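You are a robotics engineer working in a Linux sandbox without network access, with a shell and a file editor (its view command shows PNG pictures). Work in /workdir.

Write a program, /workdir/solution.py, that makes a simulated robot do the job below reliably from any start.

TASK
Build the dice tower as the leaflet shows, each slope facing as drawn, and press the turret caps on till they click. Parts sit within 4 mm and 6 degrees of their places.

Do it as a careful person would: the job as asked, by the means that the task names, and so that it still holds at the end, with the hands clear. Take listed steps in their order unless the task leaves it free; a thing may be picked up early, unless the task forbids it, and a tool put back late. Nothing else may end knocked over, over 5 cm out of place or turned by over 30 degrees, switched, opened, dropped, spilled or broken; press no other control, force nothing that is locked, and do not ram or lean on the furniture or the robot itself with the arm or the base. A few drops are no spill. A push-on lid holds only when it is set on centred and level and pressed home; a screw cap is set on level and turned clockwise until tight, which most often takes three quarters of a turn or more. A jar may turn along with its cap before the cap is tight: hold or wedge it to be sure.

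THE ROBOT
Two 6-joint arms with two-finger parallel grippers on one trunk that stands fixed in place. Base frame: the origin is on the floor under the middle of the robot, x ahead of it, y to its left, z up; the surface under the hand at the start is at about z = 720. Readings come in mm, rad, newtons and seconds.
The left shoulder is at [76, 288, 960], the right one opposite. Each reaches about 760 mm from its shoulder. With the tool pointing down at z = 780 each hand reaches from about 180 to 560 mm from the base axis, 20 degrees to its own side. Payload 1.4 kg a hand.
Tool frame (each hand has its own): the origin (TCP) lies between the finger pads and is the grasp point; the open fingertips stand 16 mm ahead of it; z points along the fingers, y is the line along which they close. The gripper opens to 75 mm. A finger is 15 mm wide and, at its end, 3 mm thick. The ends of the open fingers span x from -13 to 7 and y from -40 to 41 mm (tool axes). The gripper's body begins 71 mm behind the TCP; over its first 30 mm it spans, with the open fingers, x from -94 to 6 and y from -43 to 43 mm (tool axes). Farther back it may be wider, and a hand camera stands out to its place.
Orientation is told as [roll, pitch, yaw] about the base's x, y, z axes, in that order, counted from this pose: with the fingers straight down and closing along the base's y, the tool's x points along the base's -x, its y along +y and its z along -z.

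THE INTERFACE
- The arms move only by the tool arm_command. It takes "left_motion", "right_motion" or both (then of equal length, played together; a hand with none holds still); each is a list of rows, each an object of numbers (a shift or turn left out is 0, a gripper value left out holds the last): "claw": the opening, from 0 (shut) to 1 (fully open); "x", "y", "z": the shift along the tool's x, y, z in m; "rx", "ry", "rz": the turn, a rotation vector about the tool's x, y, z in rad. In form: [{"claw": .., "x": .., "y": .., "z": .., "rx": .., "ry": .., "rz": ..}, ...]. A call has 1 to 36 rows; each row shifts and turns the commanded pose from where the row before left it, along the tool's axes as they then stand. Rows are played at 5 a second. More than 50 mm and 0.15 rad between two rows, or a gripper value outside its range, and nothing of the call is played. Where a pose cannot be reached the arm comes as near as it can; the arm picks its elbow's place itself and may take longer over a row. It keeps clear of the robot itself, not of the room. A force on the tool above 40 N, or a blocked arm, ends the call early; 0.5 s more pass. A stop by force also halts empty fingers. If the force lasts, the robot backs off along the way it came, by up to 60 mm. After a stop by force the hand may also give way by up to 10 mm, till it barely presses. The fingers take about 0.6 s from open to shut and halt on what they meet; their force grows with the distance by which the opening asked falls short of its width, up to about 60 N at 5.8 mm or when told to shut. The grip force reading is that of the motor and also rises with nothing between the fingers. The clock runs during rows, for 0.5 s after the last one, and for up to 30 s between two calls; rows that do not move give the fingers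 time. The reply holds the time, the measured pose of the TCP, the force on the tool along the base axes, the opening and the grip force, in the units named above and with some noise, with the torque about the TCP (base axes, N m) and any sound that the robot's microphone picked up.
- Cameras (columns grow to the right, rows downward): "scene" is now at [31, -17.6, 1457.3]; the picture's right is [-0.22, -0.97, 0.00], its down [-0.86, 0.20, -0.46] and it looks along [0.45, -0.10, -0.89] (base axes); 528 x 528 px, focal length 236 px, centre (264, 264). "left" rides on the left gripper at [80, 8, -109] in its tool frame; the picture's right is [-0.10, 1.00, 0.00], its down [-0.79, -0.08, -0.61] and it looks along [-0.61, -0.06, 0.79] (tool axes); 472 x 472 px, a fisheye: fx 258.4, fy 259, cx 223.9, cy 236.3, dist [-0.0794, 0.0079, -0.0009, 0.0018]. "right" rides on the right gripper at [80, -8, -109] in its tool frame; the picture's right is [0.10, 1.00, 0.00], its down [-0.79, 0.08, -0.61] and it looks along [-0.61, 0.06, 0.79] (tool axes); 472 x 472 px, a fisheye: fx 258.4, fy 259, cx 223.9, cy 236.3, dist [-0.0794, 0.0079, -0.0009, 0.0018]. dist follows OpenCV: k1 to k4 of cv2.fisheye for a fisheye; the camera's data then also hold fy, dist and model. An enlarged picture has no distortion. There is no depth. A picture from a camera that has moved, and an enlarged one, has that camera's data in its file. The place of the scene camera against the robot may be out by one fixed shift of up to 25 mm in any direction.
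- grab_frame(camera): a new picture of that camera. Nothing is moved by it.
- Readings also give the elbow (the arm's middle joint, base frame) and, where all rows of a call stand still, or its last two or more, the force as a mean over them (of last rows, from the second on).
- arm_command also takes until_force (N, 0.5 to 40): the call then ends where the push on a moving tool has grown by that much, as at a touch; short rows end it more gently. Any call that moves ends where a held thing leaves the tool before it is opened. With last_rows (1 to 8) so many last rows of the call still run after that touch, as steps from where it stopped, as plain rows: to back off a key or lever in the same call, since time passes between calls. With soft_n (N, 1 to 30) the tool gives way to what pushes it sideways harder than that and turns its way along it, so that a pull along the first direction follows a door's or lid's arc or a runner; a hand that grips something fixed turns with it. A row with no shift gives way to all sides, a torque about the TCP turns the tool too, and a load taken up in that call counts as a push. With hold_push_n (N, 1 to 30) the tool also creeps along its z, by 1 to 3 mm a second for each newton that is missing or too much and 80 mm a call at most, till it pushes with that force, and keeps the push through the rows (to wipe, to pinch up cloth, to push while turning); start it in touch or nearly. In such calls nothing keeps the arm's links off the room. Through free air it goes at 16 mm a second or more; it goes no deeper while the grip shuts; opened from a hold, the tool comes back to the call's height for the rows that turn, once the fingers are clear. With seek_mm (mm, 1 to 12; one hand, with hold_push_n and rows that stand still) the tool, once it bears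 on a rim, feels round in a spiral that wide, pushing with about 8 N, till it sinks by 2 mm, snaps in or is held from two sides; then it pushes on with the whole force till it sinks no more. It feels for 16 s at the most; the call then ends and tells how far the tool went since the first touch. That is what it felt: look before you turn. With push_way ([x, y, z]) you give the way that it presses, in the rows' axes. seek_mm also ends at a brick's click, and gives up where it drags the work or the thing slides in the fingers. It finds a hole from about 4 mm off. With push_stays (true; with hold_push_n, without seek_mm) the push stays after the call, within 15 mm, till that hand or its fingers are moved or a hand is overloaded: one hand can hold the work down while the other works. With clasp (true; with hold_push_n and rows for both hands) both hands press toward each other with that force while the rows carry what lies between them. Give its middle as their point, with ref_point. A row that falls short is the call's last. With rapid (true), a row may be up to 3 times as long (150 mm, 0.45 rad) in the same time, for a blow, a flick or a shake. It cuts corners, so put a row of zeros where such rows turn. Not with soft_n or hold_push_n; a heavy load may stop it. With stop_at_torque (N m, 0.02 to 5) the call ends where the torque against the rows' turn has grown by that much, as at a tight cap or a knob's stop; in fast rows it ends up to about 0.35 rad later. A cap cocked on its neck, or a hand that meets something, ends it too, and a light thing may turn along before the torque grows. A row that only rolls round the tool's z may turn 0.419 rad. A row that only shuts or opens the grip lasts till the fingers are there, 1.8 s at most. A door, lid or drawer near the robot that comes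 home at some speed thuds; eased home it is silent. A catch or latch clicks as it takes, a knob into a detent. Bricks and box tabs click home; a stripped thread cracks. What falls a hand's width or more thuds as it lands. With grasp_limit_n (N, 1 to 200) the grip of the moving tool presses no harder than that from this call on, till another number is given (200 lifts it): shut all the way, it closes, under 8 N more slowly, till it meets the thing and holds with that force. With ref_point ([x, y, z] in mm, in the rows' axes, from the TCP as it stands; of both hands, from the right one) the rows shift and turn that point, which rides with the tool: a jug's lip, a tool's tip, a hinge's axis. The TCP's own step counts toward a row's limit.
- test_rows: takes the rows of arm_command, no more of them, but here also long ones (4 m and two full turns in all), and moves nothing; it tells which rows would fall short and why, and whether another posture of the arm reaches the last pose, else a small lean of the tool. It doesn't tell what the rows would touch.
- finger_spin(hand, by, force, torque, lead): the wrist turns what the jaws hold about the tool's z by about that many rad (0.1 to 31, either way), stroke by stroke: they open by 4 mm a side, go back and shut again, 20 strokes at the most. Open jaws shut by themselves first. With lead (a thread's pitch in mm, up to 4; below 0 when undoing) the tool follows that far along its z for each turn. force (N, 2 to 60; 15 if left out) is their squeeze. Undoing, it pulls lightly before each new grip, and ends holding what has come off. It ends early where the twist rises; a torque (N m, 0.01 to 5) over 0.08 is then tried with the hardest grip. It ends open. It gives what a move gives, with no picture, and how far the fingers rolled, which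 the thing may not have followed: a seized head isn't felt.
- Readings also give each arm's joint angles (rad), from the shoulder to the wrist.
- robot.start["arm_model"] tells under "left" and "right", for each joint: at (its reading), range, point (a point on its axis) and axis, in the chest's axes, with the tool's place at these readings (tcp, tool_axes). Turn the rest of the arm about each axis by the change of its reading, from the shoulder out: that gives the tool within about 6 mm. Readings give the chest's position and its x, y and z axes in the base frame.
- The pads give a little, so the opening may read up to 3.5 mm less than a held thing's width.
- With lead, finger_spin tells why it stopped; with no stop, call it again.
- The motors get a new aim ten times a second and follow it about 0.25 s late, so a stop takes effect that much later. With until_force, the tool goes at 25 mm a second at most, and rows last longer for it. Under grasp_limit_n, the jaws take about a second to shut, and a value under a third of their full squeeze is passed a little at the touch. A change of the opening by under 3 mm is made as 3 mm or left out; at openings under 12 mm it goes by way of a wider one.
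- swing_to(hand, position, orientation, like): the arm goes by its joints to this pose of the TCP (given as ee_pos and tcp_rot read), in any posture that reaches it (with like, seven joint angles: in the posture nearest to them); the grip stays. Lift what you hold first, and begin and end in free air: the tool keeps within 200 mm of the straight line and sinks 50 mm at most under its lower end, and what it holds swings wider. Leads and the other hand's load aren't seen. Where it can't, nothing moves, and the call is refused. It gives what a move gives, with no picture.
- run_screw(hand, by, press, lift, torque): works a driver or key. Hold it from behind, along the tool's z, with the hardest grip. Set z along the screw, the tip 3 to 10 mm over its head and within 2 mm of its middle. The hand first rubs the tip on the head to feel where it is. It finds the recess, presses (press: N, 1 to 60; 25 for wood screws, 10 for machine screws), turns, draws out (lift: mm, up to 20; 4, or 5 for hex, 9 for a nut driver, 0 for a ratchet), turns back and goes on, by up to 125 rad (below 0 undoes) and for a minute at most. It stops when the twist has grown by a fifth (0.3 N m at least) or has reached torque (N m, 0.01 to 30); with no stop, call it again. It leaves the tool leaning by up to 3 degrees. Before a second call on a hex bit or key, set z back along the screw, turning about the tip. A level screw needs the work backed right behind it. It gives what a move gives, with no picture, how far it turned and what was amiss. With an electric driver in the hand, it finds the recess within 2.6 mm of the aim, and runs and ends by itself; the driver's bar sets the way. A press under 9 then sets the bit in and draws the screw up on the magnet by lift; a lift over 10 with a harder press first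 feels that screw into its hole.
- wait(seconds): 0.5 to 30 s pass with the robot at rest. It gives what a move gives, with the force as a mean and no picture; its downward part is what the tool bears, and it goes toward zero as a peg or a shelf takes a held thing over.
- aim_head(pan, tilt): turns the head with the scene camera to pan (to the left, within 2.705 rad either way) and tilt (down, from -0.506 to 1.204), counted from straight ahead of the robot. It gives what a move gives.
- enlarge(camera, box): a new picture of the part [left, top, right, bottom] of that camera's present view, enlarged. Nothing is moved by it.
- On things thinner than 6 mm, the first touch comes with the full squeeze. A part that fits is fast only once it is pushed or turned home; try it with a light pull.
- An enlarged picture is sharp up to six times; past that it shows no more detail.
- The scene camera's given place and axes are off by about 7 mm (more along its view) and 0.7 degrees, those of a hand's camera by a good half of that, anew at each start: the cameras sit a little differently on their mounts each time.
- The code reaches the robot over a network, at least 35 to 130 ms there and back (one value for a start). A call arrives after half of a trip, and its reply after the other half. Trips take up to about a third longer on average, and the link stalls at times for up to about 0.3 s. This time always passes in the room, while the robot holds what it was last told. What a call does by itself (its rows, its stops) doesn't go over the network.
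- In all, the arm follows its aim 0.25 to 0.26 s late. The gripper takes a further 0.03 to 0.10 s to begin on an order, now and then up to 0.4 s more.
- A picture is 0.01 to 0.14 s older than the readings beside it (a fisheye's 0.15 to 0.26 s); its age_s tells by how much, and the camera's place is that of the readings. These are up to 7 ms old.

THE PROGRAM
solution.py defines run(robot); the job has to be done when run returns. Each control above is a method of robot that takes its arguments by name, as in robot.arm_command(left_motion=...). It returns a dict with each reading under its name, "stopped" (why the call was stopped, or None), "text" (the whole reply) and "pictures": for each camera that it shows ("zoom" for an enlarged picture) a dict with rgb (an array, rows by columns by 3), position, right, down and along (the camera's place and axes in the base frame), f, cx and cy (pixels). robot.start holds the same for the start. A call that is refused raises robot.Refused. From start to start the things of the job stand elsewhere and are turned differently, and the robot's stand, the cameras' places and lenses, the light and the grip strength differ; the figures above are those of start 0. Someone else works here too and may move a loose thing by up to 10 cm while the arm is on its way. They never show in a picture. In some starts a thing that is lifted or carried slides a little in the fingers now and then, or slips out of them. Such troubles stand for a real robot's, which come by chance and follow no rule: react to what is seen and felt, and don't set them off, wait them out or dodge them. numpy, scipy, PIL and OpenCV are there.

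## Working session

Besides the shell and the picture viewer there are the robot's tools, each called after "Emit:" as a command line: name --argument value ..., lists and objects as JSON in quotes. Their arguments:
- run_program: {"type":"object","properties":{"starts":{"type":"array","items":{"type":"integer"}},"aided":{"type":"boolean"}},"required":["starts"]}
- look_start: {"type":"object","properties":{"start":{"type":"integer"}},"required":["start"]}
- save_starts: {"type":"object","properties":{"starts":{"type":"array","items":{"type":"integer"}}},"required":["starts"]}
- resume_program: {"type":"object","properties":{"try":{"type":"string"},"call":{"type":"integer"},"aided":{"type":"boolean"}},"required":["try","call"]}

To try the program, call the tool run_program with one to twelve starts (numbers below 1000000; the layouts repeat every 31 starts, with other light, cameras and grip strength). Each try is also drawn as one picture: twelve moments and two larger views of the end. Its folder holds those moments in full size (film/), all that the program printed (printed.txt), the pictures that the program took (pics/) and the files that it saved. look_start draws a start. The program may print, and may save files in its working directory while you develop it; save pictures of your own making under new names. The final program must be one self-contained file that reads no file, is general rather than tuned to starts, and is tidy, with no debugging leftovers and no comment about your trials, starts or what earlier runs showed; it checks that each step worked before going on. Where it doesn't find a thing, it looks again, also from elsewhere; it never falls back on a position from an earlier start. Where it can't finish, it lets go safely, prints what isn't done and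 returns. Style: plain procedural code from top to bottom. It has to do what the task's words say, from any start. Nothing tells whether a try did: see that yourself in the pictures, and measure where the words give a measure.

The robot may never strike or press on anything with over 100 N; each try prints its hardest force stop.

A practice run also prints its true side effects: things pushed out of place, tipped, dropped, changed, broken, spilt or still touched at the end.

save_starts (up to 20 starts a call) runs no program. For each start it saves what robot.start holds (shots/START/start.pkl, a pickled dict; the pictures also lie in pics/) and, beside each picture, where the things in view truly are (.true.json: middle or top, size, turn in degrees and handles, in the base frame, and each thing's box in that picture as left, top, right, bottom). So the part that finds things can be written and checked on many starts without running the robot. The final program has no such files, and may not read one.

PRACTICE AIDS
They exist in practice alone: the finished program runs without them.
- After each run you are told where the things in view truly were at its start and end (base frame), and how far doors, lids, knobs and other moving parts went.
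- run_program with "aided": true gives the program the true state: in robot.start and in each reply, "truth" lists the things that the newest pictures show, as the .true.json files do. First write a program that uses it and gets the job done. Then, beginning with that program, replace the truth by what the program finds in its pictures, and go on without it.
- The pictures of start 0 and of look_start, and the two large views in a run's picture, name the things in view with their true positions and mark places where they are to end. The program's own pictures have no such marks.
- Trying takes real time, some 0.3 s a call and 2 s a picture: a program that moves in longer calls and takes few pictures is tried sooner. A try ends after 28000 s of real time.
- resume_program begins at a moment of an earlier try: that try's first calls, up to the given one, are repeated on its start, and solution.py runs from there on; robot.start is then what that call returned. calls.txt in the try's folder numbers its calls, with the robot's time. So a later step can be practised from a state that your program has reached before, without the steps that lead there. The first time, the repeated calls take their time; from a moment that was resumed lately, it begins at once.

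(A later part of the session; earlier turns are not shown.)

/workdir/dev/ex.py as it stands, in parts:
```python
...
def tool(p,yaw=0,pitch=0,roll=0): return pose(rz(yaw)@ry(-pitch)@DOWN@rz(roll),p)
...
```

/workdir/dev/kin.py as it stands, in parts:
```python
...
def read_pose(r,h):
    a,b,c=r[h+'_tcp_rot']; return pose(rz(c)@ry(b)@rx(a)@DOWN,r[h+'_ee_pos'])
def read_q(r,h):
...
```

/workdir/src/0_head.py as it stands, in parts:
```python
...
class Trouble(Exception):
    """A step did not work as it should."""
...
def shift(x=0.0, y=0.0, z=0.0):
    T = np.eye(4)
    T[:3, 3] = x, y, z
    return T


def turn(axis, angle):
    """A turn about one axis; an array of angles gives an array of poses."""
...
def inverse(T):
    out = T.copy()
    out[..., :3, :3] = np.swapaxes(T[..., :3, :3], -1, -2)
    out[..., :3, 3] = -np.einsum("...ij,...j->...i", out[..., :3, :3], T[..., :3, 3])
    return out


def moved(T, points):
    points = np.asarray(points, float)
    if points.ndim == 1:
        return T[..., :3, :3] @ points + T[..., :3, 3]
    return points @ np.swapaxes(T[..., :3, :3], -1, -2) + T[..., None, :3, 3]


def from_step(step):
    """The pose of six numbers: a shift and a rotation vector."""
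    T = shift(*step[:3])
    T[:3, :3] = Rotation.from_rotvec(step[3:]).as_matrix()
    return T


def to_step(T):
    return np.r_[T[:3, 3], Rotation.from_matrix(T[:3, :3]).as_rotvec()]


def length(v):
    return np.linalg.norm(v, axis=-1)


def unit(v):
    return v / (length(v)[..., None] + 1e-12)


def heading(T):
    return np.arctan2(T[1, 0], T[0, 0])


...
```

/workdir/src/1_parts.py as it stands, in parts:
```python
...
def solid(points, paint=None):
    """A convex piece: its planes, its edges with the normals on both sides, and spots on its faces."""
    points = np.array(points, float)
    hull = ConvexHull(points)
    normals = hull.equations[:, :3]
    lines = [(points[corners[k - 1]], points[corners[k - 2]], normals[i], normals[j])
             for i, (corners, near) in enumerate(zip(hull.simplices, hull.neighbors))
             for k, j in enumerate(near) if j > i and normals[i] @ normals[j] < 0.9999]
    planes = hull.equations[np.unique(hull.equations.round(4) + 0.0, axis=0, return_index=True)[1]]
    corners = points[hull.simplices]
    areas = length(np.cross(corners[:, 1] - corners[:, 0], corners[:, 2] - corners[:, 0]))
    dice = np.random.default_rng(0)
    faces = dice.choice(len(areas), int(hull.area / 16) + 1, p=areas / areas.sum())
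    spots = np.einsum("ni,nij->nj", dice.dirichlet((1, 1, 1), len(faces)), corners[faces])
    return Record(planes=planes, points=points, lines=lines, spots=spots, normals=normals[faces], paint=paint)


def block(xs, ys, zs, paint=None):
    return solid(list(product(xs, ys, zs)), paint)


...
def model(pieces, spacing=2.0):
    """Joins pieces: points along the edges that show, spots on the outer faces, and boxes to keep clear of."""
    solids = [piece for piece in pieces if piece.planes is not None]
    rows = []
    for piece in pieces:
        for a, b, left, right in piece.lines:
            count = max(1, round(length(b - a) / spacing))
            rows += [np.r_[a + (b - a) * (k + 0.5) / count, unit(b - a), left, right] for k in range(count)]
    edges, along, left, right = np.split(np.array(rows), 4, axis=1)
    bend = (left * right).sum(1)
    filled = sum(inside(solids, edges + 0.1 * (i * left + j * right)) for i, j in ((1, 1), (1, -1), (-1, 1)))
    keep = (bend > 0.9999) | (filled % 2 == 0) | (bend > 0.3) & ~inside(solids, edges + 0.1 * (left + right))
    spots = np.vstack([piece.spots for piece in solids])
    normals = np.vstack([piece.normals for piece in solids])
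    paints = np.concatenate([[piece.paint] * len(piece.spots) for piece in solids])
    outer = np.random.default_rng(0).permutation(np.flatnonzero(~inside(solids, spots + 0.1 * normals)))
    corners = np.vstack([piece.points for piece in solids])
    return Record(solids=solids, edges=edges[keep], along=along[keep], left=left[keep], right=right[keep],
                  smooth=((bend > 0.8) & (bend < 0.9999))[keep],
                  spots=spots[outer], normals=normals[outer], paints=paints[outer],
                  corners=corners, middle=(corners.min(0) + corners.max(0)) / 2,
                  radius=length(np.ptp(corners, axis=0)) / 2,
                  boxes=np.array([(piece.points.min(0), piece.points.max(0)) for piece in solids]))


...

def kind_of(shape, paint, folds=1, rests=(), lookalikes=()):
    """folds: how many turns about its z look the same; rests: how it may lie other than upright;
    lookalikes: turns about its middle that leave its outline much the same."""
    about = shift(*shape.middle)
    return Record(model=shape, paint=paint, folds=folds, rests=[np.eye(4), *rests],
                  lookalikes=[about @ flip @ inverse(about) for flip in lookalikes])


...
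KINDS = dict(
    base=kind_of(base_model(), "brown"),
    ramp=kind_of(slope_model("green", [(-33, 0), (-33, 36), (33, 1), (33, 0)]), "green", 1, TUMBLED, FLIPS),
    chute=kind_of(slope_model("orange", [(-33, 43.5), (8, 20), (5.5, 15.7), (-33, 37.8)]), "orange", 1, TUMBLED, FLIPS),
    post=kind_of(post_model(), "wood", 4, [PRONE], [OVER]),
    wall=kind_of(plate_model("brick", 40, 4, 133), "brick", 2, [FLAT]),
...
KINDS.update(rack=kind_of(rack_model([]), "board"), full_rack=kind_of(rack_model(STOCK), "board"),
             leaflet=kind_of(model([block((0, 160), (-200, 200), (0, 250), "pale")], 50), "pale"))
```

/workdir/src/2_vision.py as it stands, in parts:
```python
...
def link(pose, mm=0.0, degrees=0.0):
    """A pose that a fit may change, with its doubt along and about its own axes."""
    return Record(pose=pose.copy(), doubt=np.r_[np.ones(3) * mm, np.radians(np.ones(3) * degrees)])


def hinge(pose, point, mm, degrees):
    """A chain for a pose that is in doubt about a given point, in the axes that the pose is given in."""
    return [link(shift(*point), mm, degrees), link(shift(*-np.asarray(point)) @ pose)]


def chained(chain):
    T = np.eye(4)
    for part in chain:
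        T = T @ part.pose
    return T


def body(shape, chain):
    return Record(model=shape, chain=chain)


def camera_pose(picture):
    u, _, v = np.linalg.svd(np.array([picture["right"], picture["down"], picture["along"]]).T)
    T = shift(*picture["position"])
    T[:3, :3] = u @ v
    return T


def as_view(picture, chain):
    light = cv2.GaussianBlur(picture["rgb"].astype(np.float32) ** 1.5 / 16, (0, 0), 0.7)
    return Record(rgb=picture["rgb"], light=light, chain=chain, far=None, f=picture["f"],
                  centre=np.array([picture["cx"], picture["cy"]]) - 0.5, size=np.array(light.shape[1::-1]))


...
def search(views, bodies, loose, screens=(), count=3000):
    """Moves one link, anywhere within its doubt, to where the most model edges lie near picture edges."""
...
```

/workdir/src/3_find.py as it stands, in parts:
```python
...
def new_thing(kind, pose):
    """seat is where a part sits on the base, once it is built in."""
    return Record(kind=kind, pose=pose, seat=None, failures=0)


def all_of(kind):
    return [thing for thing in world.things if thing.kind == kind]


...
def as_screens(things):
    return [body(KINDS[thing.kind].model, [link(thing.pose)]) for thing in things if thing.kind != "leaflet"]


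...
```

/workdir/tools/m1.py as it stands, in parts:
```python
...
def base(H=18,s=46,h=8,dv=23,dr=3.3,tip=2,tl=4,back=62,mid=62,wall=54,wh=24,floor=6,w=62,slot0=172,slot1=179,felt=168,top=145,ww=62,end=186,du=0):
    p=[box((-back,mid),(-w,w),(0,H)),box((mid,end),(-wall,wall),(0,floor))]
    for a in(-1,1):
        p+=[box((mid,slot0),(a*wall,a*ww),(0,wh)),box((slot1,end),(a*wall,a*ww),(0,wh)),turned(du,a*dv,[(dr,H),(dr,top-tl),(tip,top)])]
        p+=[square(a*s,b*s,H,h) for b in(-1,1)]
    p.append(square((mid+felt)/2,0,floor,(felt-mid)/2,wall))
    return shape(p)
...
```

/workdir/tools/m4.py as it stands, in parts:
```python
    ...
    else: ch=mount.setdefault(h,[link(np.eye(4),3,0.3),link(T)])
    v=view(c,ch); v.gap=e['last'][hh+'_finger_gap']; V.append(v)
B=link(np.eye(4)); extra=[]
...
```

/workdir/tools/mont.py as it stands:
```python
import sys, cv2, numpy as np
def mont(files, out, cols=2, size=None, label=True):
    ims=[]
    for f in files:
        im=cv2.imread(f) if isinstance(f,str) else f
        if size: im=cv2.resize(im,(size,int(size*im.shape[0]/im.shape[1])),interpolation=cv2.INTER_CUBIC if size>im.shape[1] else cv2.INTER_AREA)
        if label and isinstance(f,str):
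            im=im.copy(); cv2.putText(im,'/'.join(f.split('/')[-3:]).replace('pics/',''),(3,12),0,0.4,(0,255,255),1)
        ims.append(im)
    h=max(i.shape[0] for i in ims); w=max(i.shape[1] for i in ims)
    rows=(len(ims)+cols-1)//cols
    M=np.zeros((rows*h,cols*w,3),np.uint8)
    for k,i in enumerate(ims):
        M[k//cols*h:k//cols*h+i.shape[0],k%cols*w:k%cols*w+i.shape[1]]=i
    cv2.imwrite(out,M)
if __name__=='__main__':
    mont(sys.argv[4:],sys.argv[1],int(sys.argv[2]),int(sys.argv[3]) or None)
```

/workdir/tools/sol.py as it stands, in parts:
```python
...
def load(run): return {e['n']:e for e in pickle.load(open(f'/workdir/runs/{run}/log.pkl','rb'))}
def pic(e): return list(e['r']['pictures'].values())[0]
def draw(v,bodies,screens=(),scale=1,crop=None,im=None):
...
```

View /workdir/runs/010_start0/film.png

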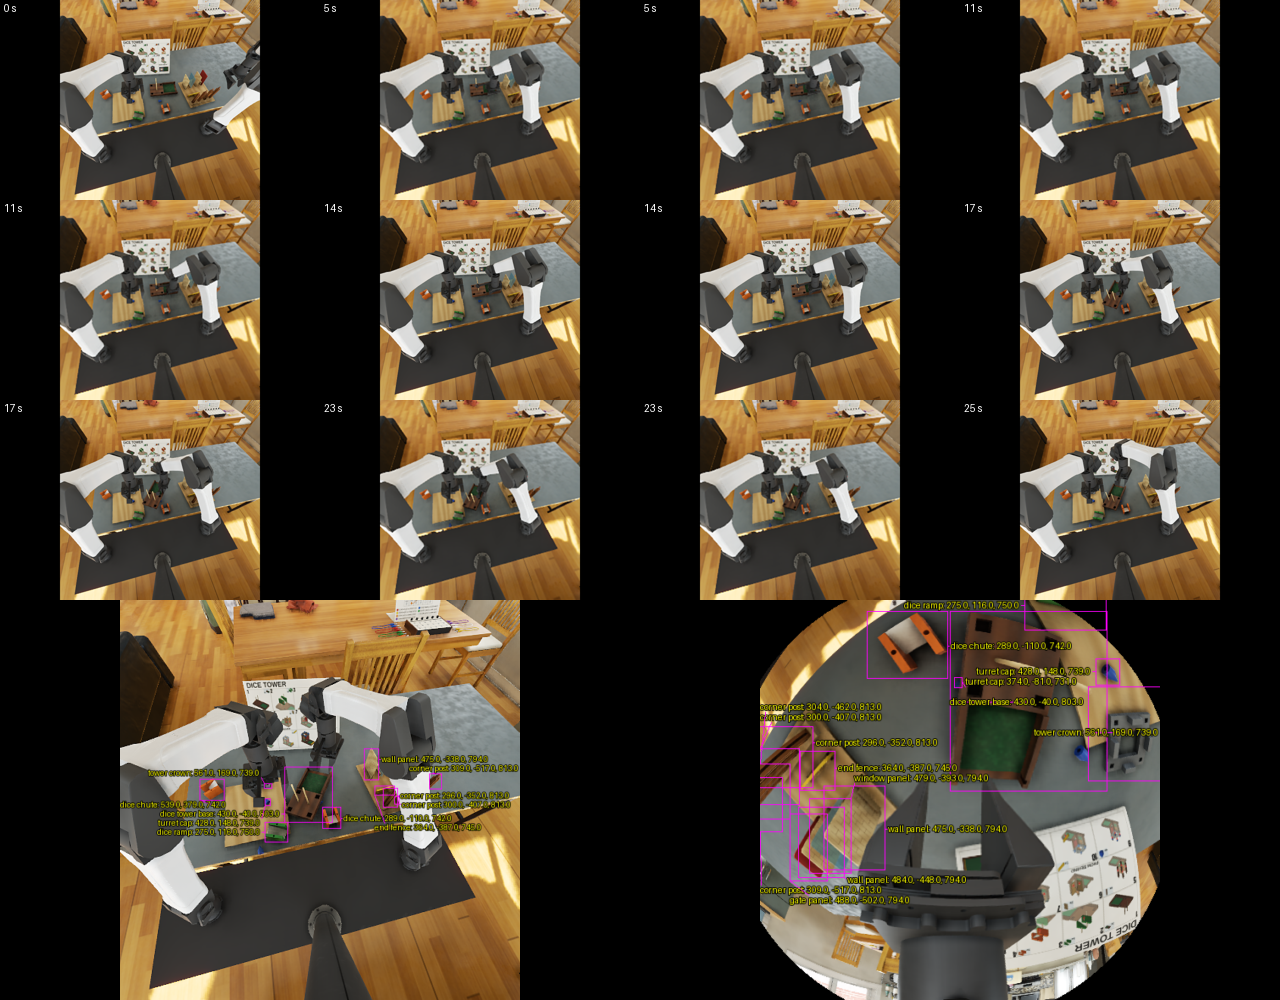

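```bash
cd /workdir && python3 - <<'E'
import re
s=open('src/1_parts.py').read()
s=s.replace('''    return Record(planes=planes, points=points, lines=lines, spots=spots, normals=normals[faces], paint=paint)
''','''    return Record(planes=planes, points=points, lines=lines, spots=spots, normals=normals[faces], paint=paint,
                  volume=hull.volume)
''')
s=s.replace('''                  radius=length(np.ptp(corners, axis=0)) / 2,
''','''                  radius=length(np.ptp(corners, axis=0)) / 2, volume=sum(volumes),
                  balance=np.average([piece.points.mean(0) for piece in solids], 0, volumes),
''')
s=s.replace('''    corners = np.vstack([piece.points for piece in solids])
''','''    corners, volumes = np.vstack([piece.points for piece in solids]), [piece.volume for piece in solids]
''')
s=s.replace('''def kind_of(shape''','''def finger_model(side):
    """In the tool's frame, with the fingers shut."""
    sections = [(16, -5.3, 0, 2.8), (4, -16.6, 0, 5), (-8, -27.4, 0.7, 7), (-22, -39.8, 1.5, 12.1),
                (-38, -55.3, 2.7, 19.4), (-52, -80, 3.5, 30), (-71, -94, 3.5, 34)]
    rings = [[(x, side * y, z) for x in (back, 5.6) for y in (inner, outer)] for z, back, inner, outer in sections]
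    return model([solid(a + b) for a, b in zip(rings, rings[1:])])


def hand_model():
    return model([block((-94, 6), (-45, 45), (-101, -71)), block((-78, -10), (-34, 34), (-200, -101)),
                  block((-10, 82), (-16, 16), (-150, -125)), block((82, 108), (-24, 24), (-142, -111))], 50)


def kind_of(shape''')
s=s.replace('def kind_of(shape, paint, folds','def kind_of(shape, paint=None, folds')
s=s.replace('''             leaflet=kind_of(model([block((0, 160), (-200, 200), (0, 250), "pale")], 50), "pale"))''','''             leaflet=kind_of(model([block((0, 160), (-200, 200), (0, 250))], 50)),
             mast=kind_of(model([block((-60, 70), (-50, 50), (1000, 1050))], 50)),
             hand=kind_of(hand_model()), finger_a=kind_of(finger_model(-1)), finger_b=kind_of(finger_model(1)),
             limb=kind_of(model([block((-45, 45), (-45, 45), (-30, 280))], 50)))''')
s=s.replace("block((-60, 70), (-50, 50), (1000, 1050))","block((-60, 70), (-50, 50), (0, 800))")
open('src/1_parts.py','w').write(s)
E
cat > src/4_arm.py <<'E'


# ---------------------------------------------------------------- the arms

AXES = (Z, Y, Y, Y, X, Z)
LINKS = (shift(20), shift(0, 0, 264), shift(-60, 0, 245), shift(0, 0, 74), shift(), shift(44, 0, 166.3))
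LOWEST = np.array([-1.7, -0.9, 0.42, -1.5, -1.5, -2.02])
HIGHEST = np.array([1.7, 2.0, 2.7, 1.5, 1.5, 2.02])
STIFFNESS = np.array([80e3, 80e3, 80e3, 11e3, 11e3, 11e3])
# How far a joint trails its aim when it turns back and when it turns on, and how widely it lands.
TRAIL = np.array([(-5.5, -22, -21, -16, -13, -10), (5.5, 21, 15, 13.5, 13, 10)]) / 1000
SCATTER = np.array([1.7, 3.3, 4.5, 3.7, 2.0, 2.3]) / 1000
DOWN = np.diag([-1.0, 1.0, -1.0, 1.0])
OPEN = 75.0
NEWTONS_PER_MM3 = 1.1e-5


def new_arm(name, side):
    """offsets: true joint angles less those read; mount: the camera in the tool's frame; grip: the held part in it."""
    return Record(name=name, side=side, root=shift(60, 300 * side, 960), offsets=np.zeros(6), trail=TRAIL.copy(),
                  mount=None, reading=None, aim=None, gap=OPEN, held=None, grip=None)


def other(arm):
    return next(item for item in world.arms if item is not arm)


def arm_frames(arm, joints):
    """The frame at each joint and, last, that of the tool."""
    frames = [np.broadcast_to(arm.root, joints.shape[:-1] + (4, 4))]
    for k, (axis, onward) in enumerate(zip(AXES, LINKS)):
        frames.append(frames[-1] @ turn(axis, joints[..., k]) @ onward)
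    return frames


def tool_pose(arm, joints):
    return arm_frames(arm, joints)[-1]


def joints_now(arm):
    return arm.reading + arm.offsets


def hand_pose(arm):
    return tool_pose(arm, joints_now(arm))


def joints_for(arm, pose):
    """The joint angles for poses of the tool; nan where a pose is too far away."""
    wrist = moved(pose, -LINKS[5][:3, 3]) - arm.root[:3, 3]
    bearing = np.arctan2(wrist[..., 1], wrist[..., 0])
    local = turn(Z, -bearing) @ pose
    lean, pitch = -np.arcsin(local[..., 1, 2].clip(-1, 1)), np.arctan2(local[..., 0, 2], local[..., 2, 2]) % (2 * np.pi)
    rest = turn(X, -lean) @ turn(Y, -pitch) @ local
    x = np.hypot(wrist[..., 0], wrist[..., 1]) - LINKS[0][0, 3] - LINKS[3][2, 3] * np.sin(pitch)
    z = wrist[..., 2] - LINKS[3][2, 3] * np.cos(pitch)
    upper, fore = LINKS[1][2, 3], length(LINKS[2][:3, 3])
    cosine = (x ** 2 + z ** 2 - upper ** 2 - fore ** 2) / (2 * upper * fore)
    bend = np.arccos(np.where(np.abs(cosine) <= 1, cosine, np.nan))
    shoulder = np.arctan2(x, z) - np.arctan2(fore * np.sin(bend), upper + fore * np.cos(bend))
    elbow = bend - np.arctan2(LINKS[2][0, 3], LINKS[2][2, 3])
    return np.stack([bearing, shoulder, elbow, pitch - shoulder - elbow, lean, np.arctan2(rest[..., 1, 0], rest[..., 0, 0])], -1)


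def leeway(arm, joints):
    """How far the joints are from the nearest end of their ranges; below zero where they are out of range."""
    reading = joints - arm.offsets
    return np.nan_to_num(np.minimum(reading - LOWEST, HIGHEST - reading).min(-1), nan=-1.0)


def jacobian(arm, joints, point):
    """How a point that rides with the tool, given in the tool's frame, shifts and turns with each joint."""
    *frames, tool = arm_frames(arm, joints)
    axes = np.stack([frame[..., :3, axis] for frame, axis in zip(frames, AXES)], -2)
    levers = moved(tool, point)[..., None, :] - np.stack([frame[..., :3, 3] for frame in frames], -2)
    return np.swapaxes(np.concatenate([np.cross(axes, levers), axes], -1), -1, -2)


def strain(arm, joints, force, point):
    """How far the joints have to be aimed beyond where they are, to push with a force at a point of the tool."""
    return force @ jacobian(arm, joints, point)[..., :3, :] / STIFFNESS


def load_strain(arm, joints):
    if arm.held is None:
        return np.zeros_like(joints)
    shape = KINDS[arm.held.kind].model
    return strain(arm, joints, NEWTONS_PER_MM3 * shape.volume * UP, moved(arm.grip, shape.balance))


def read_pose(reply, arm):
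    roll, pitch, yaw = reply[arm.name + "_tcp_rot"]
    return shift(*reply[arm.name + "_ee_pos"]) @ turn(Z, yaw) @ turn(Y, pitch) @ turn(X, roll) @ DOWN


def note(reply):
    """Takes over the readings of a reply."""
    for arm in world.arms:
        arm.reading, arm.gap = joints_for(arm, read_pose(reply, arm)), reply[arm.name + "_finger_gap"]
        if arm.held is not None:
            arm.held.pose = hand_pose(arm) @ arm.grip
    return reply


def aim_afresh(arm):
    """Aims the arm at where it is, so that its aim is known."""
    aim = arm.reading + arm.trail.mean(0) + load_strain(arm, joints_now(arm))
    pose = tool_pose(arm, aim)
    angles = Rotation.from_matrix((pose @ DOWN)[:3, :3]).as_euler("xyz")
    note(world.robot.swing_to(hand=arm.name, position=pose[:3, 3].tolist(), orientation=angles.tolist()))
    arm.aim = aim


def send(arm, aims, gap=None):
    """Plays joint aims as rows. Raises Trouble if the robot stops on the way."""
    rows, pose = [], tool_pose(arm, arm.aim)
    for aim in aims:
        step = to_step(inverse(pose) @ tool_pose(arm, aim))
        count = int(max(length(step[:3]) / 45, length(step[3:]) / 0.135)) + 1
        for after in tool_pose(arm, np.linspace(arm.aim, aim, count + 1)[1:]):
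            step = to_step(inverse(pose) @ after) / (1000, 1000, 1000, 1, 1, 1)
            rows.append(dict(zip(("x", "y", "z", "rx", "ry", "rz"), step.tolist())))
            pose = after
        arm.aim = aim
    if gap is not None:
        rows[0]["claw"] = float(np.clip(gap / OPEN, 0, 1))
    for first in range(0, len(rows), 36):
        reply = note(world.robot.arm_command(**{arm.name + "_motion": rows[first:first + 36]}))
        if reply["stopped"]:
            aim_afresh(arm)
            raise Trouble(f"the {arm.name} arm was stopped: {reply['stopped']}")
    return reply


def follow(arm, path, gap=None, beyond=0.0, free=True):
    """Goes through joint angles, one a row. Each joint is aimed ahead by what it trails, and slackened at the end.

    beyond is a further strain, for pushing. A move through free air also teaches how far the joints trail.
    """
    points = np.vstack([joints_now(arm), path])
    if leeway(arm, points[1:]).min() < min(leeway(arm, points[0]), 0) - 0.015:
        raise Trouble(f"the {arm.name} arm cannot reach so far")
    ways = np.sign(np.diff(points, axis=0)) * (np.ptp(points, axis=0) > 0.001)
    aims = points[1:] - arm.offsets + load_strain(arm, points[1:]) + arm.trail.mean(0) + beyond
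    ahead = aims + ways * (arm.trail[1] - arm.trail[0]) / 2
    reply = send(arm, [*ahead, *[ahead[-1]] * 3, aims[-1]], gap)
    if free:
        miss = np.clip(points[-1] - joints_now(arm), -0.012, 0.012)
        arm.trail += 0.35 * miss * (ways[-1] == np.array([[-1], [1]]))
    return reply


def eased(count):
    """Shares of a way, in so many rows, that start and end slowly."""
    return (1 - np.cos(np.pi * np.arange(1, count + 1) / count)) / 2


def swing(arm, start, goal):
    """The rows of a straight way in the joints."""
    poses = tool_pose(arm, np.linspace(start, goal, 9))
    steps = np.array([to_step(step) for step in inverse(poses[:-1]) @ poses[1:]])
    count = int(max(length(steps[:, :3]).sum() / 28, length(steps[:, 3:]).sum() / 0.09)) + 2
    return start + eased(count)[:, None] * (goal - start)


def line(arm, goal, pace):
    """The rows of a straight way of the tool to a pose, with about so many mm in each."""
    start = hand_pose(arm)
    step = to_step(inverse(start) @ goal)
    count = int(max(length(step[:3]) / pace, length(step[3:]) / 0.08)) + 1
    return joints_for(arm, np.array([start @ from_step(step * share) for share in eased(count)]))


def glide(arm, goal, pace=14.0, **options):
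    return follow(arm, line(arm, goal, pace), **options)


def set_fingers(arm, gap):
    send(arm, [arm.aim] * 4, gap)


JOINT_SETS = [np.flatnonzero(used) for used in product((0, 1), repeat=6)][1:]


def line_up(arm, goal, point, weights, within):
    """Nudges the tool to a pose till the weighted error of a point of it is within bounds; tells that error.

    A joint that is moved lands a little off and the others stay put, so each nudge moves as few as will do.
    """
    for attempt in range(12):
        pose, joints = hand_pose(arm), joints_now(arm)
        error = weights @ np.r_[moved(goal, point) - moved(pose, point), to_step(goal @ inverse(pose))[3:]]
        if length(error) < within * (1 + attempt / 12):
            break
        effect, options = weights @ jacobian(arm, joints, point), []
        for used in JOINT_SETS:
            change = np.zeros(6)
            change[used] = np.linalg.lstsq(effect[:, used], error, rcond=None)[0]
            spread = effect[:, used] * (SCATTER[used] + 0.03 * np.abs(change[used]))
            if leeway(arm, joints + change) > min(leeway(arm, joints), 0) - 0.01:
                options.append((length(error - effect @ change) ** 2 + 0.6 * (spread ** 2).sum(), joints + change))
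        if not options:
            break
        follow(arm, [min(options, key=lambda item: item[0])[1]])
    return length(error)
E
cat > src/6_look.py <<'E'


# ---------------------------------------------------------------- taking pictures

def enlarged(camera, pose, point, radius):
    """An enlarged picture of what lies within a radius of a point, from a camera at this pose."""
    lens, local = world.lenses[camera], moved(inverse(pose), point)
    angle = np.arctan2(length(local[:2]), local[2])
    spread = angle * np.polyval([*lens["dist"][::-1], 1], angle ** 2) if "dist" in lens else np.tan(angle)
    size = len(lens["rgb"])
    half = int(np.clip(lens["f"] * radius / length(local), size / 12, size / 3))
    left, top = np.clip((lens["cx"], lens["cy"]) + lens["f"] * spread * unit(local[:2]), half, size - half).astype(int) - half
    box = [int(left), int(top), int(left) + 2 * half, int(top) + 2 * half]
    return world.robot.enlarge(camera=camera, box=box)["pictures"]["zoom"]


def hand_view(arm, point, radius, mm=0.0, degrees=0.0):
    pose = hand_pose(arm) @ arm.mount
    return as_view(enlarged(arm.name, pose, point, radius), hinge(pose, point, mm, degrees))


def head_view(point, radius, mm=0.0, degrees=0.0):
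    return as_view(enlarged("scene", world.head, point, radius), hinge(world.head, point, mm, degrees))


def overview():
    """The whole table in one picture, put together from six enlarged ones."""
    places = [np.array([x, y, TABLE + 20]) for x in (330, 640) for y in (400, 0, -400)]
    tiles = [enlarged("scene", world.head, place, 0.31 * length(place - world.head[:3, 3])) for place in places]
    corners = np.array([(-tile["cx"], -tile["cy"]) for tile in tiles])
    first = corners.min(0)
    width, height = (corners.max(0) - first + len(tiles[0]["rgb"])).astype(int)
    rgb = np.zeros((height, width, 3), np.uint8)
    for tile, corner in zip(tiles, corners):
        scale = tiles[0]["f"] / tile["f"]
        place = np.c_[np.eye(2) * scale, (corner + 0.5) * scale - 0.5 - first]
        cv2.warpAffine(tile["rgb"], place, (int(width), int(height)), rgb, cv2.INTER_CUBIC, cv2.BORDER_TRANSPARENT)
    return as_view(dict(rgb=rgb, f=tiles[0]["f"], cx=-first[0], cy=-first[1]), [link(world.head)])


# ---------------------------------------------------------------- calibration

def find_mount(arm):
    """Finds where the camera sits on the hand, from its picture of the open fingers."""
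    pose = hand_pose(arm)
    picture = enlarged(arm.name, pose @ arm.mount, moved(pose, (0, 0, -15)), 75)
    view = as_view(picture, [link(arm.mount, (3, 3, 7), 0.3)])
    fingers = as_screens(finger_things(np.eye(4), arm.gap))
    search([view], fingers, view.chain[0], count=6000)
    fit([view], fingers, reaches=(3, 3, 2, 2))
    arm.mount = chained(view.chain)


def sight_base(arm, base, doubt):
    """The joint readings and the base's pose before the hand's camera, or None if it doesn't show well."""
    middle = moved(base.pose, (50, 0, 30))
    view = hand_view(arm, middle, 170)
    screens = as_screens([thing for thing in world.things if thing is not base] + finger_things(hand_pose(arm), arm.gap))
    part = body(KINDS["base"].model, hinge(base.pose, middle, 5 * doubt, doubt))
    search([view], [part], part.chain[0], screens, 9000)
    fit([view], [part], screens, (5, 4, 3, 3, 2, 2))
    return (arm, arm.reading, inverse(chained(view.chain)) @ chained(part.chain)) if part.agree > 0.55 else None


def calibrate(sightings, base, mounts):
    """Finds the joint offsets, camera mounts and place of the base that explain the sightings best."""
    first, about = base.pose, shift(50, 0, 30)
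    doubts = np.r_[np.tile([*[0.025] * 6, 0.7, 0.7, 1.2, 0.007, 0.007, 0.007], 2), 25, 25, 0.03]

    def misfit(scaled):
        values = scaled * doubts
        for arm, mount, own in zip(world.arms, mounts, values[:24].reshape(2, 12)):
            arm.offsets, arm.mount = own[:6], mount @ from_step(own[6:])
        base.pose = shift(*first[:2, 3] + values[24:26], TABLE) @ turn(Z, heading(first) + values[26])
        errors = [to_step(inverse(base.pose @ about) @ tool_pose(arm, reading + arm.offsets) @ arm.mount @ seen @ about)
                  for arm, reading, seen in sightings]
        return np.r_[(np.array(errors) / (0.7, 0.7, 0.7, 0.003, 0.003, 0.003)).ravel(), scaled]

    return misfit(least_squares(misfit, np.zeros(len(doubts)), loss="soft_l1", f_scale=2.0).x)
E
cat > src/5_room.py <<'E'


# ---------------------------------------------------------------- keeping clear

def finger_things(pose, gap):
    return [new_thing(kind, pose @ shift(0, side * gap / 2)) for kind, side in (("finger_a", -1), ("finger_b", 1))]
E
cat > /tmp/cal.py <<'E'
import sys; sys.path.insert(0,'/workdir/tools')
from sol import *
import sol
ims=[]
for st in map(int,sys.argv[1:]):
    L=load(f'012_start{st}'); world.__dict__.update(pickle.load(open(f'shots/world{st}.pkl','rb'))); start=L[0]['r']
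    world.arms=[new_arm('left',1),new_arm('right',-1)]; note(start); base=all_of('base')[0]; P0=base.pose.copy()
    base.pose=shift(*np.random.default_rng(st).normal(size=2)*10)@base.pose; t0=time.time()
    for arm in world.arms: arm.mount=inverse(hand_pose(arm))@camera_pose(start['pictures'][arm.name])
    nominal=[a.mount for a in world.arms]
    for arm in world.arms:
        e=[e for e in L.values() if e['tag']=='fingers' and e['kw']['camera']==arm.name][0]; note(e['last']); sol.enlarged=lambda *a:pic(e); find_mount(arm)
        if st<4: ims.append(draw(as_view(pic(e),[link(arm.mount)]),as_screens(finger_things(np.eye(4),75))))
    mounts=[a.mount for a in world.arms]; S=[]; out=''
    for arm in world.arms:
        k=0
        for e in [e for e in L.values() if e['tag']=='cal' and e['kw']['camera']==arm.name]:
            note(e['last']); sol.enlarged=lambda *a:pic(e); s=sight_base(arm,base,(3,1.5,1,1,1,1,1)[k]); out+='+' if s else '-'
            if s: S.append(s); k+=1; r=calibrate(S,base,mounts)
    E=r[:-27].reshape(-1,6)*(0.7,0.7,0.7,3,3,3)
    print(st,out,'rms',np.sqrt((E**2).mean(0)).round(1),'base err',to_step(inverse(P0)@base.pose)[[0,1,5]].round(3),'%.0fs'%(time.time()-t0))
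    for a,n,m in zip(world.arms,nominal,mounts): print('    off',(a.offsets*1000).round(0),'fing',to_step(inverse(n)@m)[:3].round(1),'cal',(to_step(inverse(m)@a.mount)*[1,1,1,1e3,1e3,1e3]).round(1))
    pickle.dump((S,mounts,P0,world.arms),open(f'/tmp/sight{st}.pkl','wb'))
mont(ims,'v/a.png',4)
E
python3 /tmp/cal.py 0 1 2 3 4 5 6 7 8 9
```

```text
0 ++++++++++++++ rms [0.9 1.1 0.8 3.5 3.5 4.1] base err [-2.08 -7.79  0.01] 8s
    off [  9.  14.   8.  44. -13.  -3.] fing [-4.2 -0.3  6.6] cal [-0.5 -0.1  0.1  1.  -0.3  8.5]
    off [ 24.  11.  -6.  29.  41. -19.] fing [-5.   0.9 -1.2] cal [ 0.2  0.2 -1.7  4.1 -1.  -6.2]
1 ++++++++++++++ rms [0.8 0.6 0.8 1.7 2.6 2.4] base err [-0.11 -8.13 -0.  ] 9s
    off [  6.  -0.  17.  25.   2. -13.] fing [-3.5 -1.9  4.4] cal [-0.3 -0.2 -0.7  2.2  1.3  3.7]
    off [21.  8. -2. 40. 62. 51.] fing [ 0.6 -2.4  8.9] cal [ 0.3  0.1 -2.5  0.  -2.8 -2.5]
2 ++++++++++++++ rms [1.1 1.8 0.6 2.8 2.4 3.4] base err [-6.6  -5.52  0.02] 8s
    off [ 23.  -6.  20.  47.  17. -23.] fing [-1.   0.7  2.7] cal [-0.2 -1.1 -0.1  3.5 -0.6  0.3]
    off [ 19.  -5.  22. -13.   8. -67.] fing [  2.6  -0.5 -15.1] cal [-0.7 -1.  11.1  1.8 -9.9  0.4]
3 ++++++++++++++ rms [0.4 0.9 0.6 3.5 3.5 2.2] base err [-10.24   7.02  -0.01] 8s
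    off [-19.   5.  -2. -53. -14. -11.] fing [1.3 0.9 9.8] cal [-0.1  0.1 -0.7  0.5 -2.3 -2. ]
    off [-39.   8.  -1. -10. -29. -39.] fing [-2.  -3.9  4. ] cal [-0.3 -0.6  0.   1.2 -0.7  1.1]
4 ++++++++++++++ rms [0.7 0.6 0.8 3.7 4.9 2.8] base err [-11.17 -12.86   0.03] 8s
    off [ 36.  12.   5.  27. -19.  31.] fing [-0.3  2.4  1.8] cal [-0.1  0.3 -0.8 -1.  -4.   1.2]
    off [ 32.  13. -17. -40.  -3.  -9.] fing [-1.3 -1.   5.2] cal [ 0.   0.  -1.1  2.5  1.  -0.3]
5 ++++++++++++++ rms [1.  0.7 0.6 2.5 2.  3.5] base err [-1.12  5.13  0.01] 8s
    off [  1.   3.  10.  18.  -9. -31.] fing [ 1.  -1.8  2.2] cal [-0.3 -0.6 -0.3  2.2  0.4  2.3]
    off [  5.   8.   9.   3.  10. -55.] fing [  6.7   3.9 -13.9] cal [-0.3 -0.8  9.6 -0.6 -9.6 -5.7]
6 ++++++++++++++ rms [0.9 0.8 0.8 4.6 2.5 3.3] base err [ 5.3   1.76 -0.01] 7s
    off [  5.   3.   8. -15.  23. -36.] fing [ 0.8  1.1 -3.9] cal [-0.4 -0.2 -0.6  1.1  3.6  6.2]
    off [-14.   2.  17. -12.   5.   6.] fing [  4.3   2.4 -10.6] cal [ 0.  -2.4  3.8  1.2 12.3  9.8]
7 ++++++++++++++ rms [1.  0.6 0.6 2.8 2.6 3. ] base err [ 8.05  5.26 -0.03] 8s
    off [-20.   8.  -4. -33.   0.  62.] fing [-1.1 -1.2 -0.1] cal [-0.2  0.3 -0.   3.2 -0.5  7.5]
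    off [-3. -3.  9.  3. 52. 39.] fing [ -1.1  -1.1 -11.7] cal [ 0.3  0.  -0.9  2.4 -4.6 -5.4]
8 ++++++++++++++ rms [1.  1.1 0.6 3.1 3.3 3.3] base err [-1.04  8.3  -0.01] 8s
    off [ -8.   7.  -2. -28. -30.  32.] fing [ 0.9 -3.9  2.6] cal [-0.4  0.1  0.7  3.  -3.3  8.2]
    off [ -2.   5.  -3. -21.   2.  16.] fing [ 0.3 -0.4 -6.2] cal [ 0.  -0.2 -1.2 -5.8 -0.2  0.7]
9 ++++++++++++++ rms [0.8 1.7 0.9 2.2 2.3 3.6] base err [-9.08 17.47 -0.03] 8s
    off [-31.   9.  -9. -43.  -0. -33.] fing [-2.2 -1.3 -6.2] cal [ 0.1  0.4 -1.5  2.6 -0.2 -4.3]
    off [-40.   6.   3.  28.   8.  20.] fing [  4.7   1.6 -12.4] cal [ -1.3  -1.6  12.8   8.6 -10.3  15.4]
```

View /workdir/v/a.png

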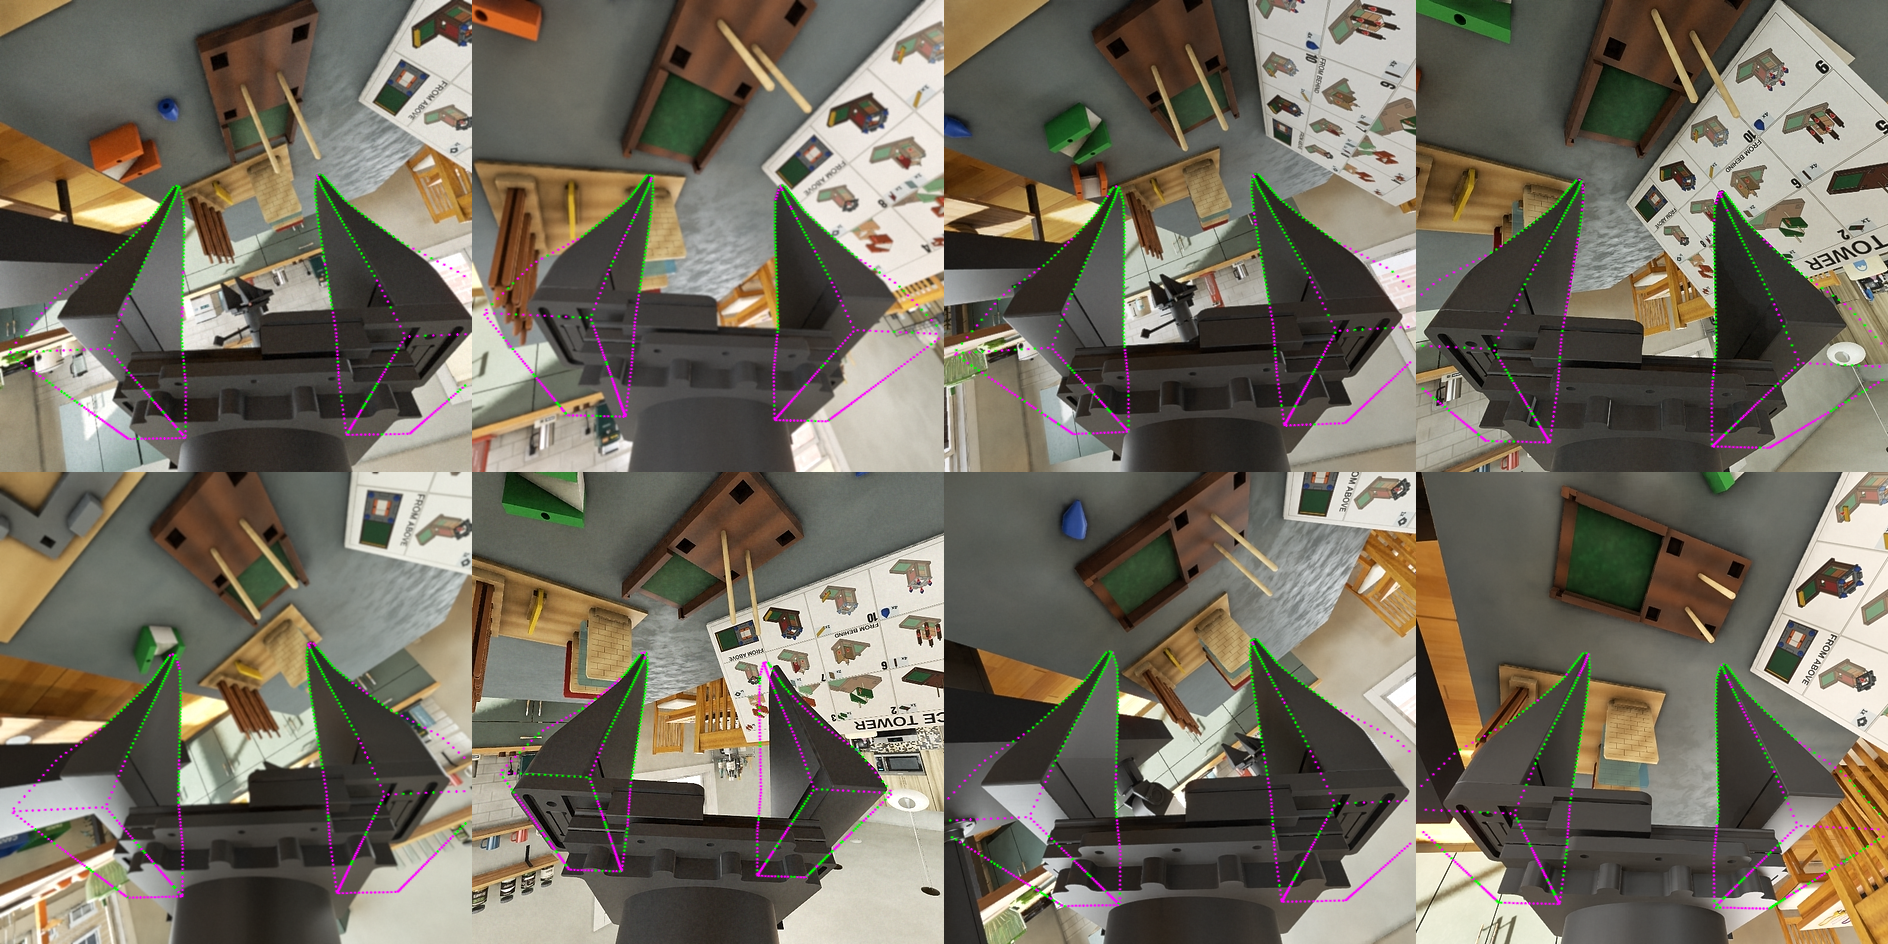

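```bash
cd /workdir && python3 - <<'E'
s=open('src/1_parts.py').read()
s=s.replace('''(-52, -80, 3.5, 30), (-71, -94, 3.5, 34)]''','''(-52, -72, 3.5, 26), (-71, -94, 3.5, 24)]''')
s=s.replace('''    return model([solid(a + b) for a, b in zip(rings, rings[1:])])
''','''    pieces = [solid(a + b) for a, b in zip(rings, rings[1:])]
    for piece in pieces[4:]:
        piece.lines = []
    return model(pieces)
''').replace('''"""In the tool's frame, with the fingers shut."""''','''"""In the tool's frame, with the fingers shut. Only the edges of its tapered end are looked for."""''')
open('src/1_parts.py','w').write(s)
E
python3 /tmp/cal.py 0 1 2 3 4 5 6 7 8 9 | grep -v rms | cut -c38-
cat > /tmp/cal2.py <<'E'
import sys; sys.path.insert(0,'/workdir/tools')
from sol import *
def torque(arm,q):
    F=arm_frames(arm,q); M=[(2,1.0,(0,0,-130)),(3,1.0,(30,0,-110)),(4,0.4,(0,0,-30)),(6,0.9,(-40,0,-90))]; t=np.zeros(6)
    for k,m,c in M:
        p=moved(F[k],c)
        for j in range(k): t[j]+=np.cross(p-F[j][:3,3],[0,0,-9.81*m])@F[j][:3,AXES[j]]/1000
    return t
def run(st,terms,known):
    S,mounts,P0,arms=pickle.load(open(f'/tmp/sight{st}.pkl','rb')); about=shift(50,0,30)
    tq=[torque(a,r) for a,r,_ in S]
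    d=np.r_[[.03]*6,[.7,.7,1.2,.007,.007,.007],np.ones(6)*terms.get('flex',0),np.ones(3)*terms.get('root',0),np.ones(2)*terms.get('tilt',0),np.ones(6)*terms.get('scale',0),np.ones(3)*terms.get('len',0)]
    n=len(d); D=np.r_[d,d,(0.3,0.3,0.005) if known else (25,25,.03),terms.get('f',0),terms.get('f',0)]; free=np.flatnonzero(D)
    def f(x):
        v=np.zeros(len(D)); v[free]=x*D[free]; B=P0@shift(*v[2*n:2*n+2])@turn(Z,v[2*n+2]); E=[]
        for (a,r,seen),t in zip(S,tq):
            k=int(a.side<0); o=v[k*n:(k+1)*n]; q=r+o[:6]+o[12:18]*t+o[23:29]*(r-[0,.5,1.5,1,0,0])
            T=a.root@from_step(np.r_[o[18:23],0])
            for j in range(6): T=T@turn(AXES[j],q[j])@LINKS[j]@shift(0,0,o[28+j] if j in(1,2,3) else 0)
            s=seen.copy(); 
            E.append(to_step(inverse(B@about)@T@mounts[k]@from_step(o[6:12])@s@about))
        f.E=np.array(E); f.v=v
        return np.r_[(f.E/(.7,.7,.7,.003,.003,.003)).ravel(),x]
    r=least_squares(f,np.zeros(len(free)),loss='soft_l1',f_scale=2); f(r.x)
    return r.cost,np.sqrt((f.E**2).mean(0))*[1,1,1,1e3,1e3,1e3],f.v,n
for terms in ({},{'flex':.01},{'root':4},{'tilt':.015},{'scale':.015},{'len':2}):
    R=[run(st,terms,True) for st in range(0,10,2)]; print(terms,np.round([r[0] for r in R]),np.mean([r[1] for r in R],0))
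    if 'flex' in terms: print(np.array([[r[2][12:18],r[2][r[3]+12:r[3]+18]] for r in R]).reshape(5,12)*1000)
E
python3 /tmp/cal2.py
```

```text
.] fing [-4.  -0.4  6.3] cal [-0.5 -0.1  0.3  2.6 -0.2  8.2]
.] fing [-4.1  1.5 -2.3] cal [ 0.2 -0.1 -1.1  2.7 -0.1 -5.7]
.] fing [-3.1 -1.4  3.4] cal [-0.3 -0.3 -0.   2.4  2.6  6. ]
g [ 1.1 -2.2  7.3] cal [ 0.3  0.1 -1.1  5.4 -1.2 -1.6]
.] fing [-1.   1.1  1.5] cal [-0.2 -1.2  0.6  5.7 -0.8  0.1]
.] fing [ 0.4 -3.1 -1.7] cal [ 0.   0.2 -0.9  0.9  0.5 -3.9]
.] fing [2.  1.  9.3] cal [-0.1  0.1 -0.3  2.4  0.4  1. ]
.] fing [-1.8 -3.8  4. ] cal [-0.3 -0.6  0.   0.7 -0.3  1.4]
.] fing [0.4 2.2 1.1] cal [-0.2  0.4 -0.2  3.3 -0.9  5.5]
.] fing [-1.5 -0.4  3.1] cal [ 0.  -0.1  0.4  7.5 -0.5 -1.4]
.] fing [ 1.3 -2.5  3.1] cal [-0.4 -0.4 -1.   3.3  1.3  3.8]
.] fing [ 3.8  0.8 -1.5] cal [ 0.3  0.  -1.3  3.3  2.9 -5.6]
.] fing [ 0.5  1.2 -4.3] cal [-0.4 -0.2 -0.3  1.3  2.   4.3]
.] fing [ 1.6 -1.7 -3.8] cal [ 0.3 -0.5 -1.   0.6 -1.2 -3.4]
.] fing [-1.  -0.9 -0.1] cal [-0.2  0.2  0.   1.6 -0.1  8.4]
g [ -0.5  -0.8 -13.1] cal [ 0.2 -0.   0.   4.3 -2.1 -2.2]
.] fing [ 1.  -4.3  3.5] cal [-0.4  0.2  0.2  2.7 -4.6  5.5]
.] fing [ 0.1 -0.  -7.8] cal [ 0.  -0.3 -0.  -3.1 -0.   1.3]
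.] fing [-2.2 -1.7 -6.5] cal [ 0.   0.6 -1.2  7.  -0.3 -3.4]
.] fing [ 0.9 -0.6  2.2] cal [-0.2 -0.5 -0.5  4.8 -1.9  5.8]
{} [ 98.  91. 140.  55.  92.] [1.11 1.29 1.13 4.15 3.65 3.54]
{'flex': 0.01} [68. 61. 78. 45. 75.] [1.   0.86 0.67 3.91 3.85 3.39]
[[ -0.    -1.48   1.65   5.81 -12.83   0.32   0.    -1.6   -3.13   5.24 -15.67   0.99]
 [ -0.     0.42   2.    26.64 -24.88   0.86   0.     0.32   1.2    3.77 -10.79   0.18]
 [  0.    -0.29  10.08  -1.58 -10.28   0.18  -0.     5.32  11.76   4.54  23.33   1.34]
 [  0.     1.31   1.62   1.86   4.97   0.81   0.     0.27  -0.1    2.28  -9.93   1.02]
 [ -0.     1.37   3.13  10.18   5.22  -0.14  -0.     1.91   5.52  -4.61  10.91   1.84]]
{'root': 4} [60. 59. 48. 45. 54.] [0.86 1.02 0.64 3.31 2.98 3.25]
{'tilt': 0.015} [86. 72. 94. 34. 73.] [1.01 1.09 0.99 2.55 3.07 3.33]
{'scale': 0.015} [62. 56. 76. 42. 72.] [1.01 0.82 0.69 3.85 3.49 3.62]
{'len': 2} [77. 75. 95. 47. 77.] [0.96 1.19 0.66 3.97 3.7  3.52]
```

```bash
cd /workdir && python3 - <<'E'
s=open('/tmp/cal2.py').read()
s=s.replace("s=seen.copy(); ","s=seen.copy(); s[:3,3]+=v[2*n+3+k]*moved(s,[50,0,30])[2]*np.array([0,0,1.])")
s=s[:s.index('for terms in')]
open('/tmp/cal2.py','w').write(s)
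E
cat > /tmp/cal3.py <<'E'
exec(open('/tmp/cal2.py').read())
for terms in ({'f':.01},{'root':4,'tilt':.015},{'root':4,'tilt':.015,'flex':.01},{'root':4,'tilt':.015,'flex':.01,'f':.01,'scale':.015,'len':2}):
    R=[run(st,terms,True) for st in range(0,10,2)]; print(terms,np.round([r[0] for r in R]),np.mean([r[1] for r in R],0))
    for r in R:
        v,n=r[2],r[3]; print('   root',v[18:21].round(1),v[n+18:n+21].round(1),'tilt',(v[21:23]*1e3).round(0),(v[n+21:n+23]*1e3).round(0),'f',(v[-2:]*1e3).round(0),'flex',(v[13:17]*1e3).round(0),(v[n+13:n+17]*1e3).round(0))
E
python3 /tmp/cal3.py
```

```text
{'f': 0.01} [ 97.  88. 132.  53.  90.] [1.14 1.25 1.1  4.29 3.77 3.59]
   root [0. 0. 0.] [0. 0. 0.] tilt [0. 0.] [0. 0.] f [4. 1.] flex [0. 0. 0. 0.] [0. 0. 0. 0.]
   root [0. 0. 0.] [0. 0. 0.] tilt [0. 0.] [0. 0.] f [10. -3.] flex [0. 0. 0. 0.] [0. 0. 0. 0.]
   root [0. 0. 0.] [0. 0. 0.] tilt [0. 0.] [0. 0.] f [  6. -16.] flex [0. 0. 0. 0.] [0. 0. 0. 0.]
   root [0. 0. 0.] [0. 0. 0.] tilt [0. 0.] [0. 0.] f [-6. -4.] flex [0. 0. 0. 0.] [0. 0. 0. 0.]
   root [0. 0. 0.] [0. 0. 0.] tilt [0. 0.] [0. 0.] f [-3. -6.] flex [0. 0. 0. 0.] [0. 0. 0. 0.]
{'root': 4, 'tilt': 0.015} [47. 51. 30. 26. 45.] [0.82 0.97 0.42 1.88 2.2  2.98]
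   root [10.4 -1.1 -1.1] [6.1 0.9 1.6] tilt [ 8. -8.] [-4. -7.] f [0. 0.] flex [0. 0. 0. 0.] [0. 0. 0. 0.]
   root [11.1  1.6 -0.2] [ 0.1 -1.1  2.5] tilt [-8. -9.] [ -3. -13.] f [0. 0.] flex [0. 0. 0. 0.] [0. 0. 0. 0.]
   root [ 4.5 -4.6  1.3] [-11.4  -1.7   0.7] tilt [13. -7.] [-8.  0.] f [0. 0.] flex [0. 0. 0. 0.] [0. 0. 0. 0.]
   root [-2.8  3.4  0.8] [-0.4 -1.1 -0. ] tilt [ 9. -8.] [ -0. -15.] f [0. 0.] flex [0. 0. 0. 0.] [0. 0. 0. 0.]
   root [-8.7 -3.1  0.5] [-6.9 -0.6  0.5] tilt [  6. -11.] [-6.  2.] f [0. 0.] flex [0. 0. 0. 0.] [0. 0. 0. 0.]
{'root': 4, 'tilt': 0.015, 'flex': 0.01} [44. 45. 28. 23. 42.] [0.83 0.84 0.36 1.69 2.01 2.82]
   root [ 8.8 -0.2  0.1] [5.2 0.9 1. ] tilt [ 9. -6.] [-4. -8.] f [0. 0.] flex [-0.  2.  2. -4.] [-0.  1.  5. -0.]
   root [10.7  1.5 -1.3] [ 0.5 -0.8  1.7] tilt [3. 0.] [ -4. -12.] f [0. 0.] flex [  1.   3.  11. -17.] [ 1.  4.  2. -1.]
   root [ 4.9 -5.2  1. ] [-10.8  -1.4   0.2] tilt [12. -6.] [-7.  2.] f [0. 0.] flex [ 1.  6. -2.  1.] [ 1.  3.  2. -1.]
   root [-1.9  2.3 -1. ] [-0.6 -1.  -0.1] tilt [10. -8.] [  0. -17.] f [0. 0.] flex [1. 1. 4. 0.] [0. 2. 2. 3.]
   root [-9.1 -2.8 -0.4] [-5.5 -0.4  0.4] tilt [  3. -13.] [-6.  3.] f [0. 0.] flex [ 0.  1. 11.  3.] [ 1.  2. -2. -0.]
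{'root': 4, 'tilt': 0.015, 'flex': 0.01, 'f': 0.01, 'scale': 0.015, 'len': 2} [40. 40. 24. 20. 38.] [0.81 0.78 0.33 1.54 1.64 2.67]
   root [ 8.3 -0.1  0.2] [5.5 0.9 1. ] tilt [ 8. -7.] [-5. -3.] f [-1. -3.] flex [ 1.  2.  3. -3.] [ 0. -0.  3. -4.]
   root [9.9 1.8 0.2] [ 0.1 -1.1  0.2] tilt [5. 4.] [-4. -9.] f [-3. -1.] flex [ 0.  4. 13. -2.] [0. 2. 0. 0.]
   root [ 4.  -4.6  1.6] [-9.9 -0.9 -0.2] tilt [13. -5.] [-6.  0.] f [-4. -5.] flex [1. 5. 3. 2.] [ 1.  4.  3. -2.]
   root [-1.8  2.2 -1.4] [ 0.1 -0.8 -1.2] tilt [ 9. -9.] [  1. -17.] f [-4. -4.] flex [1. 2. 4. 0.] [ 2.  2.  2. -3.]
   root [-7.8 -3.2 -1.6] [-4.8 -0.1 -0.3] tilt [ 7. -9.] [-6.  4.] f [ 0. -6.] flex [ 1. -0.  4.  2.] [ 1.  3. -1.  0.]
```

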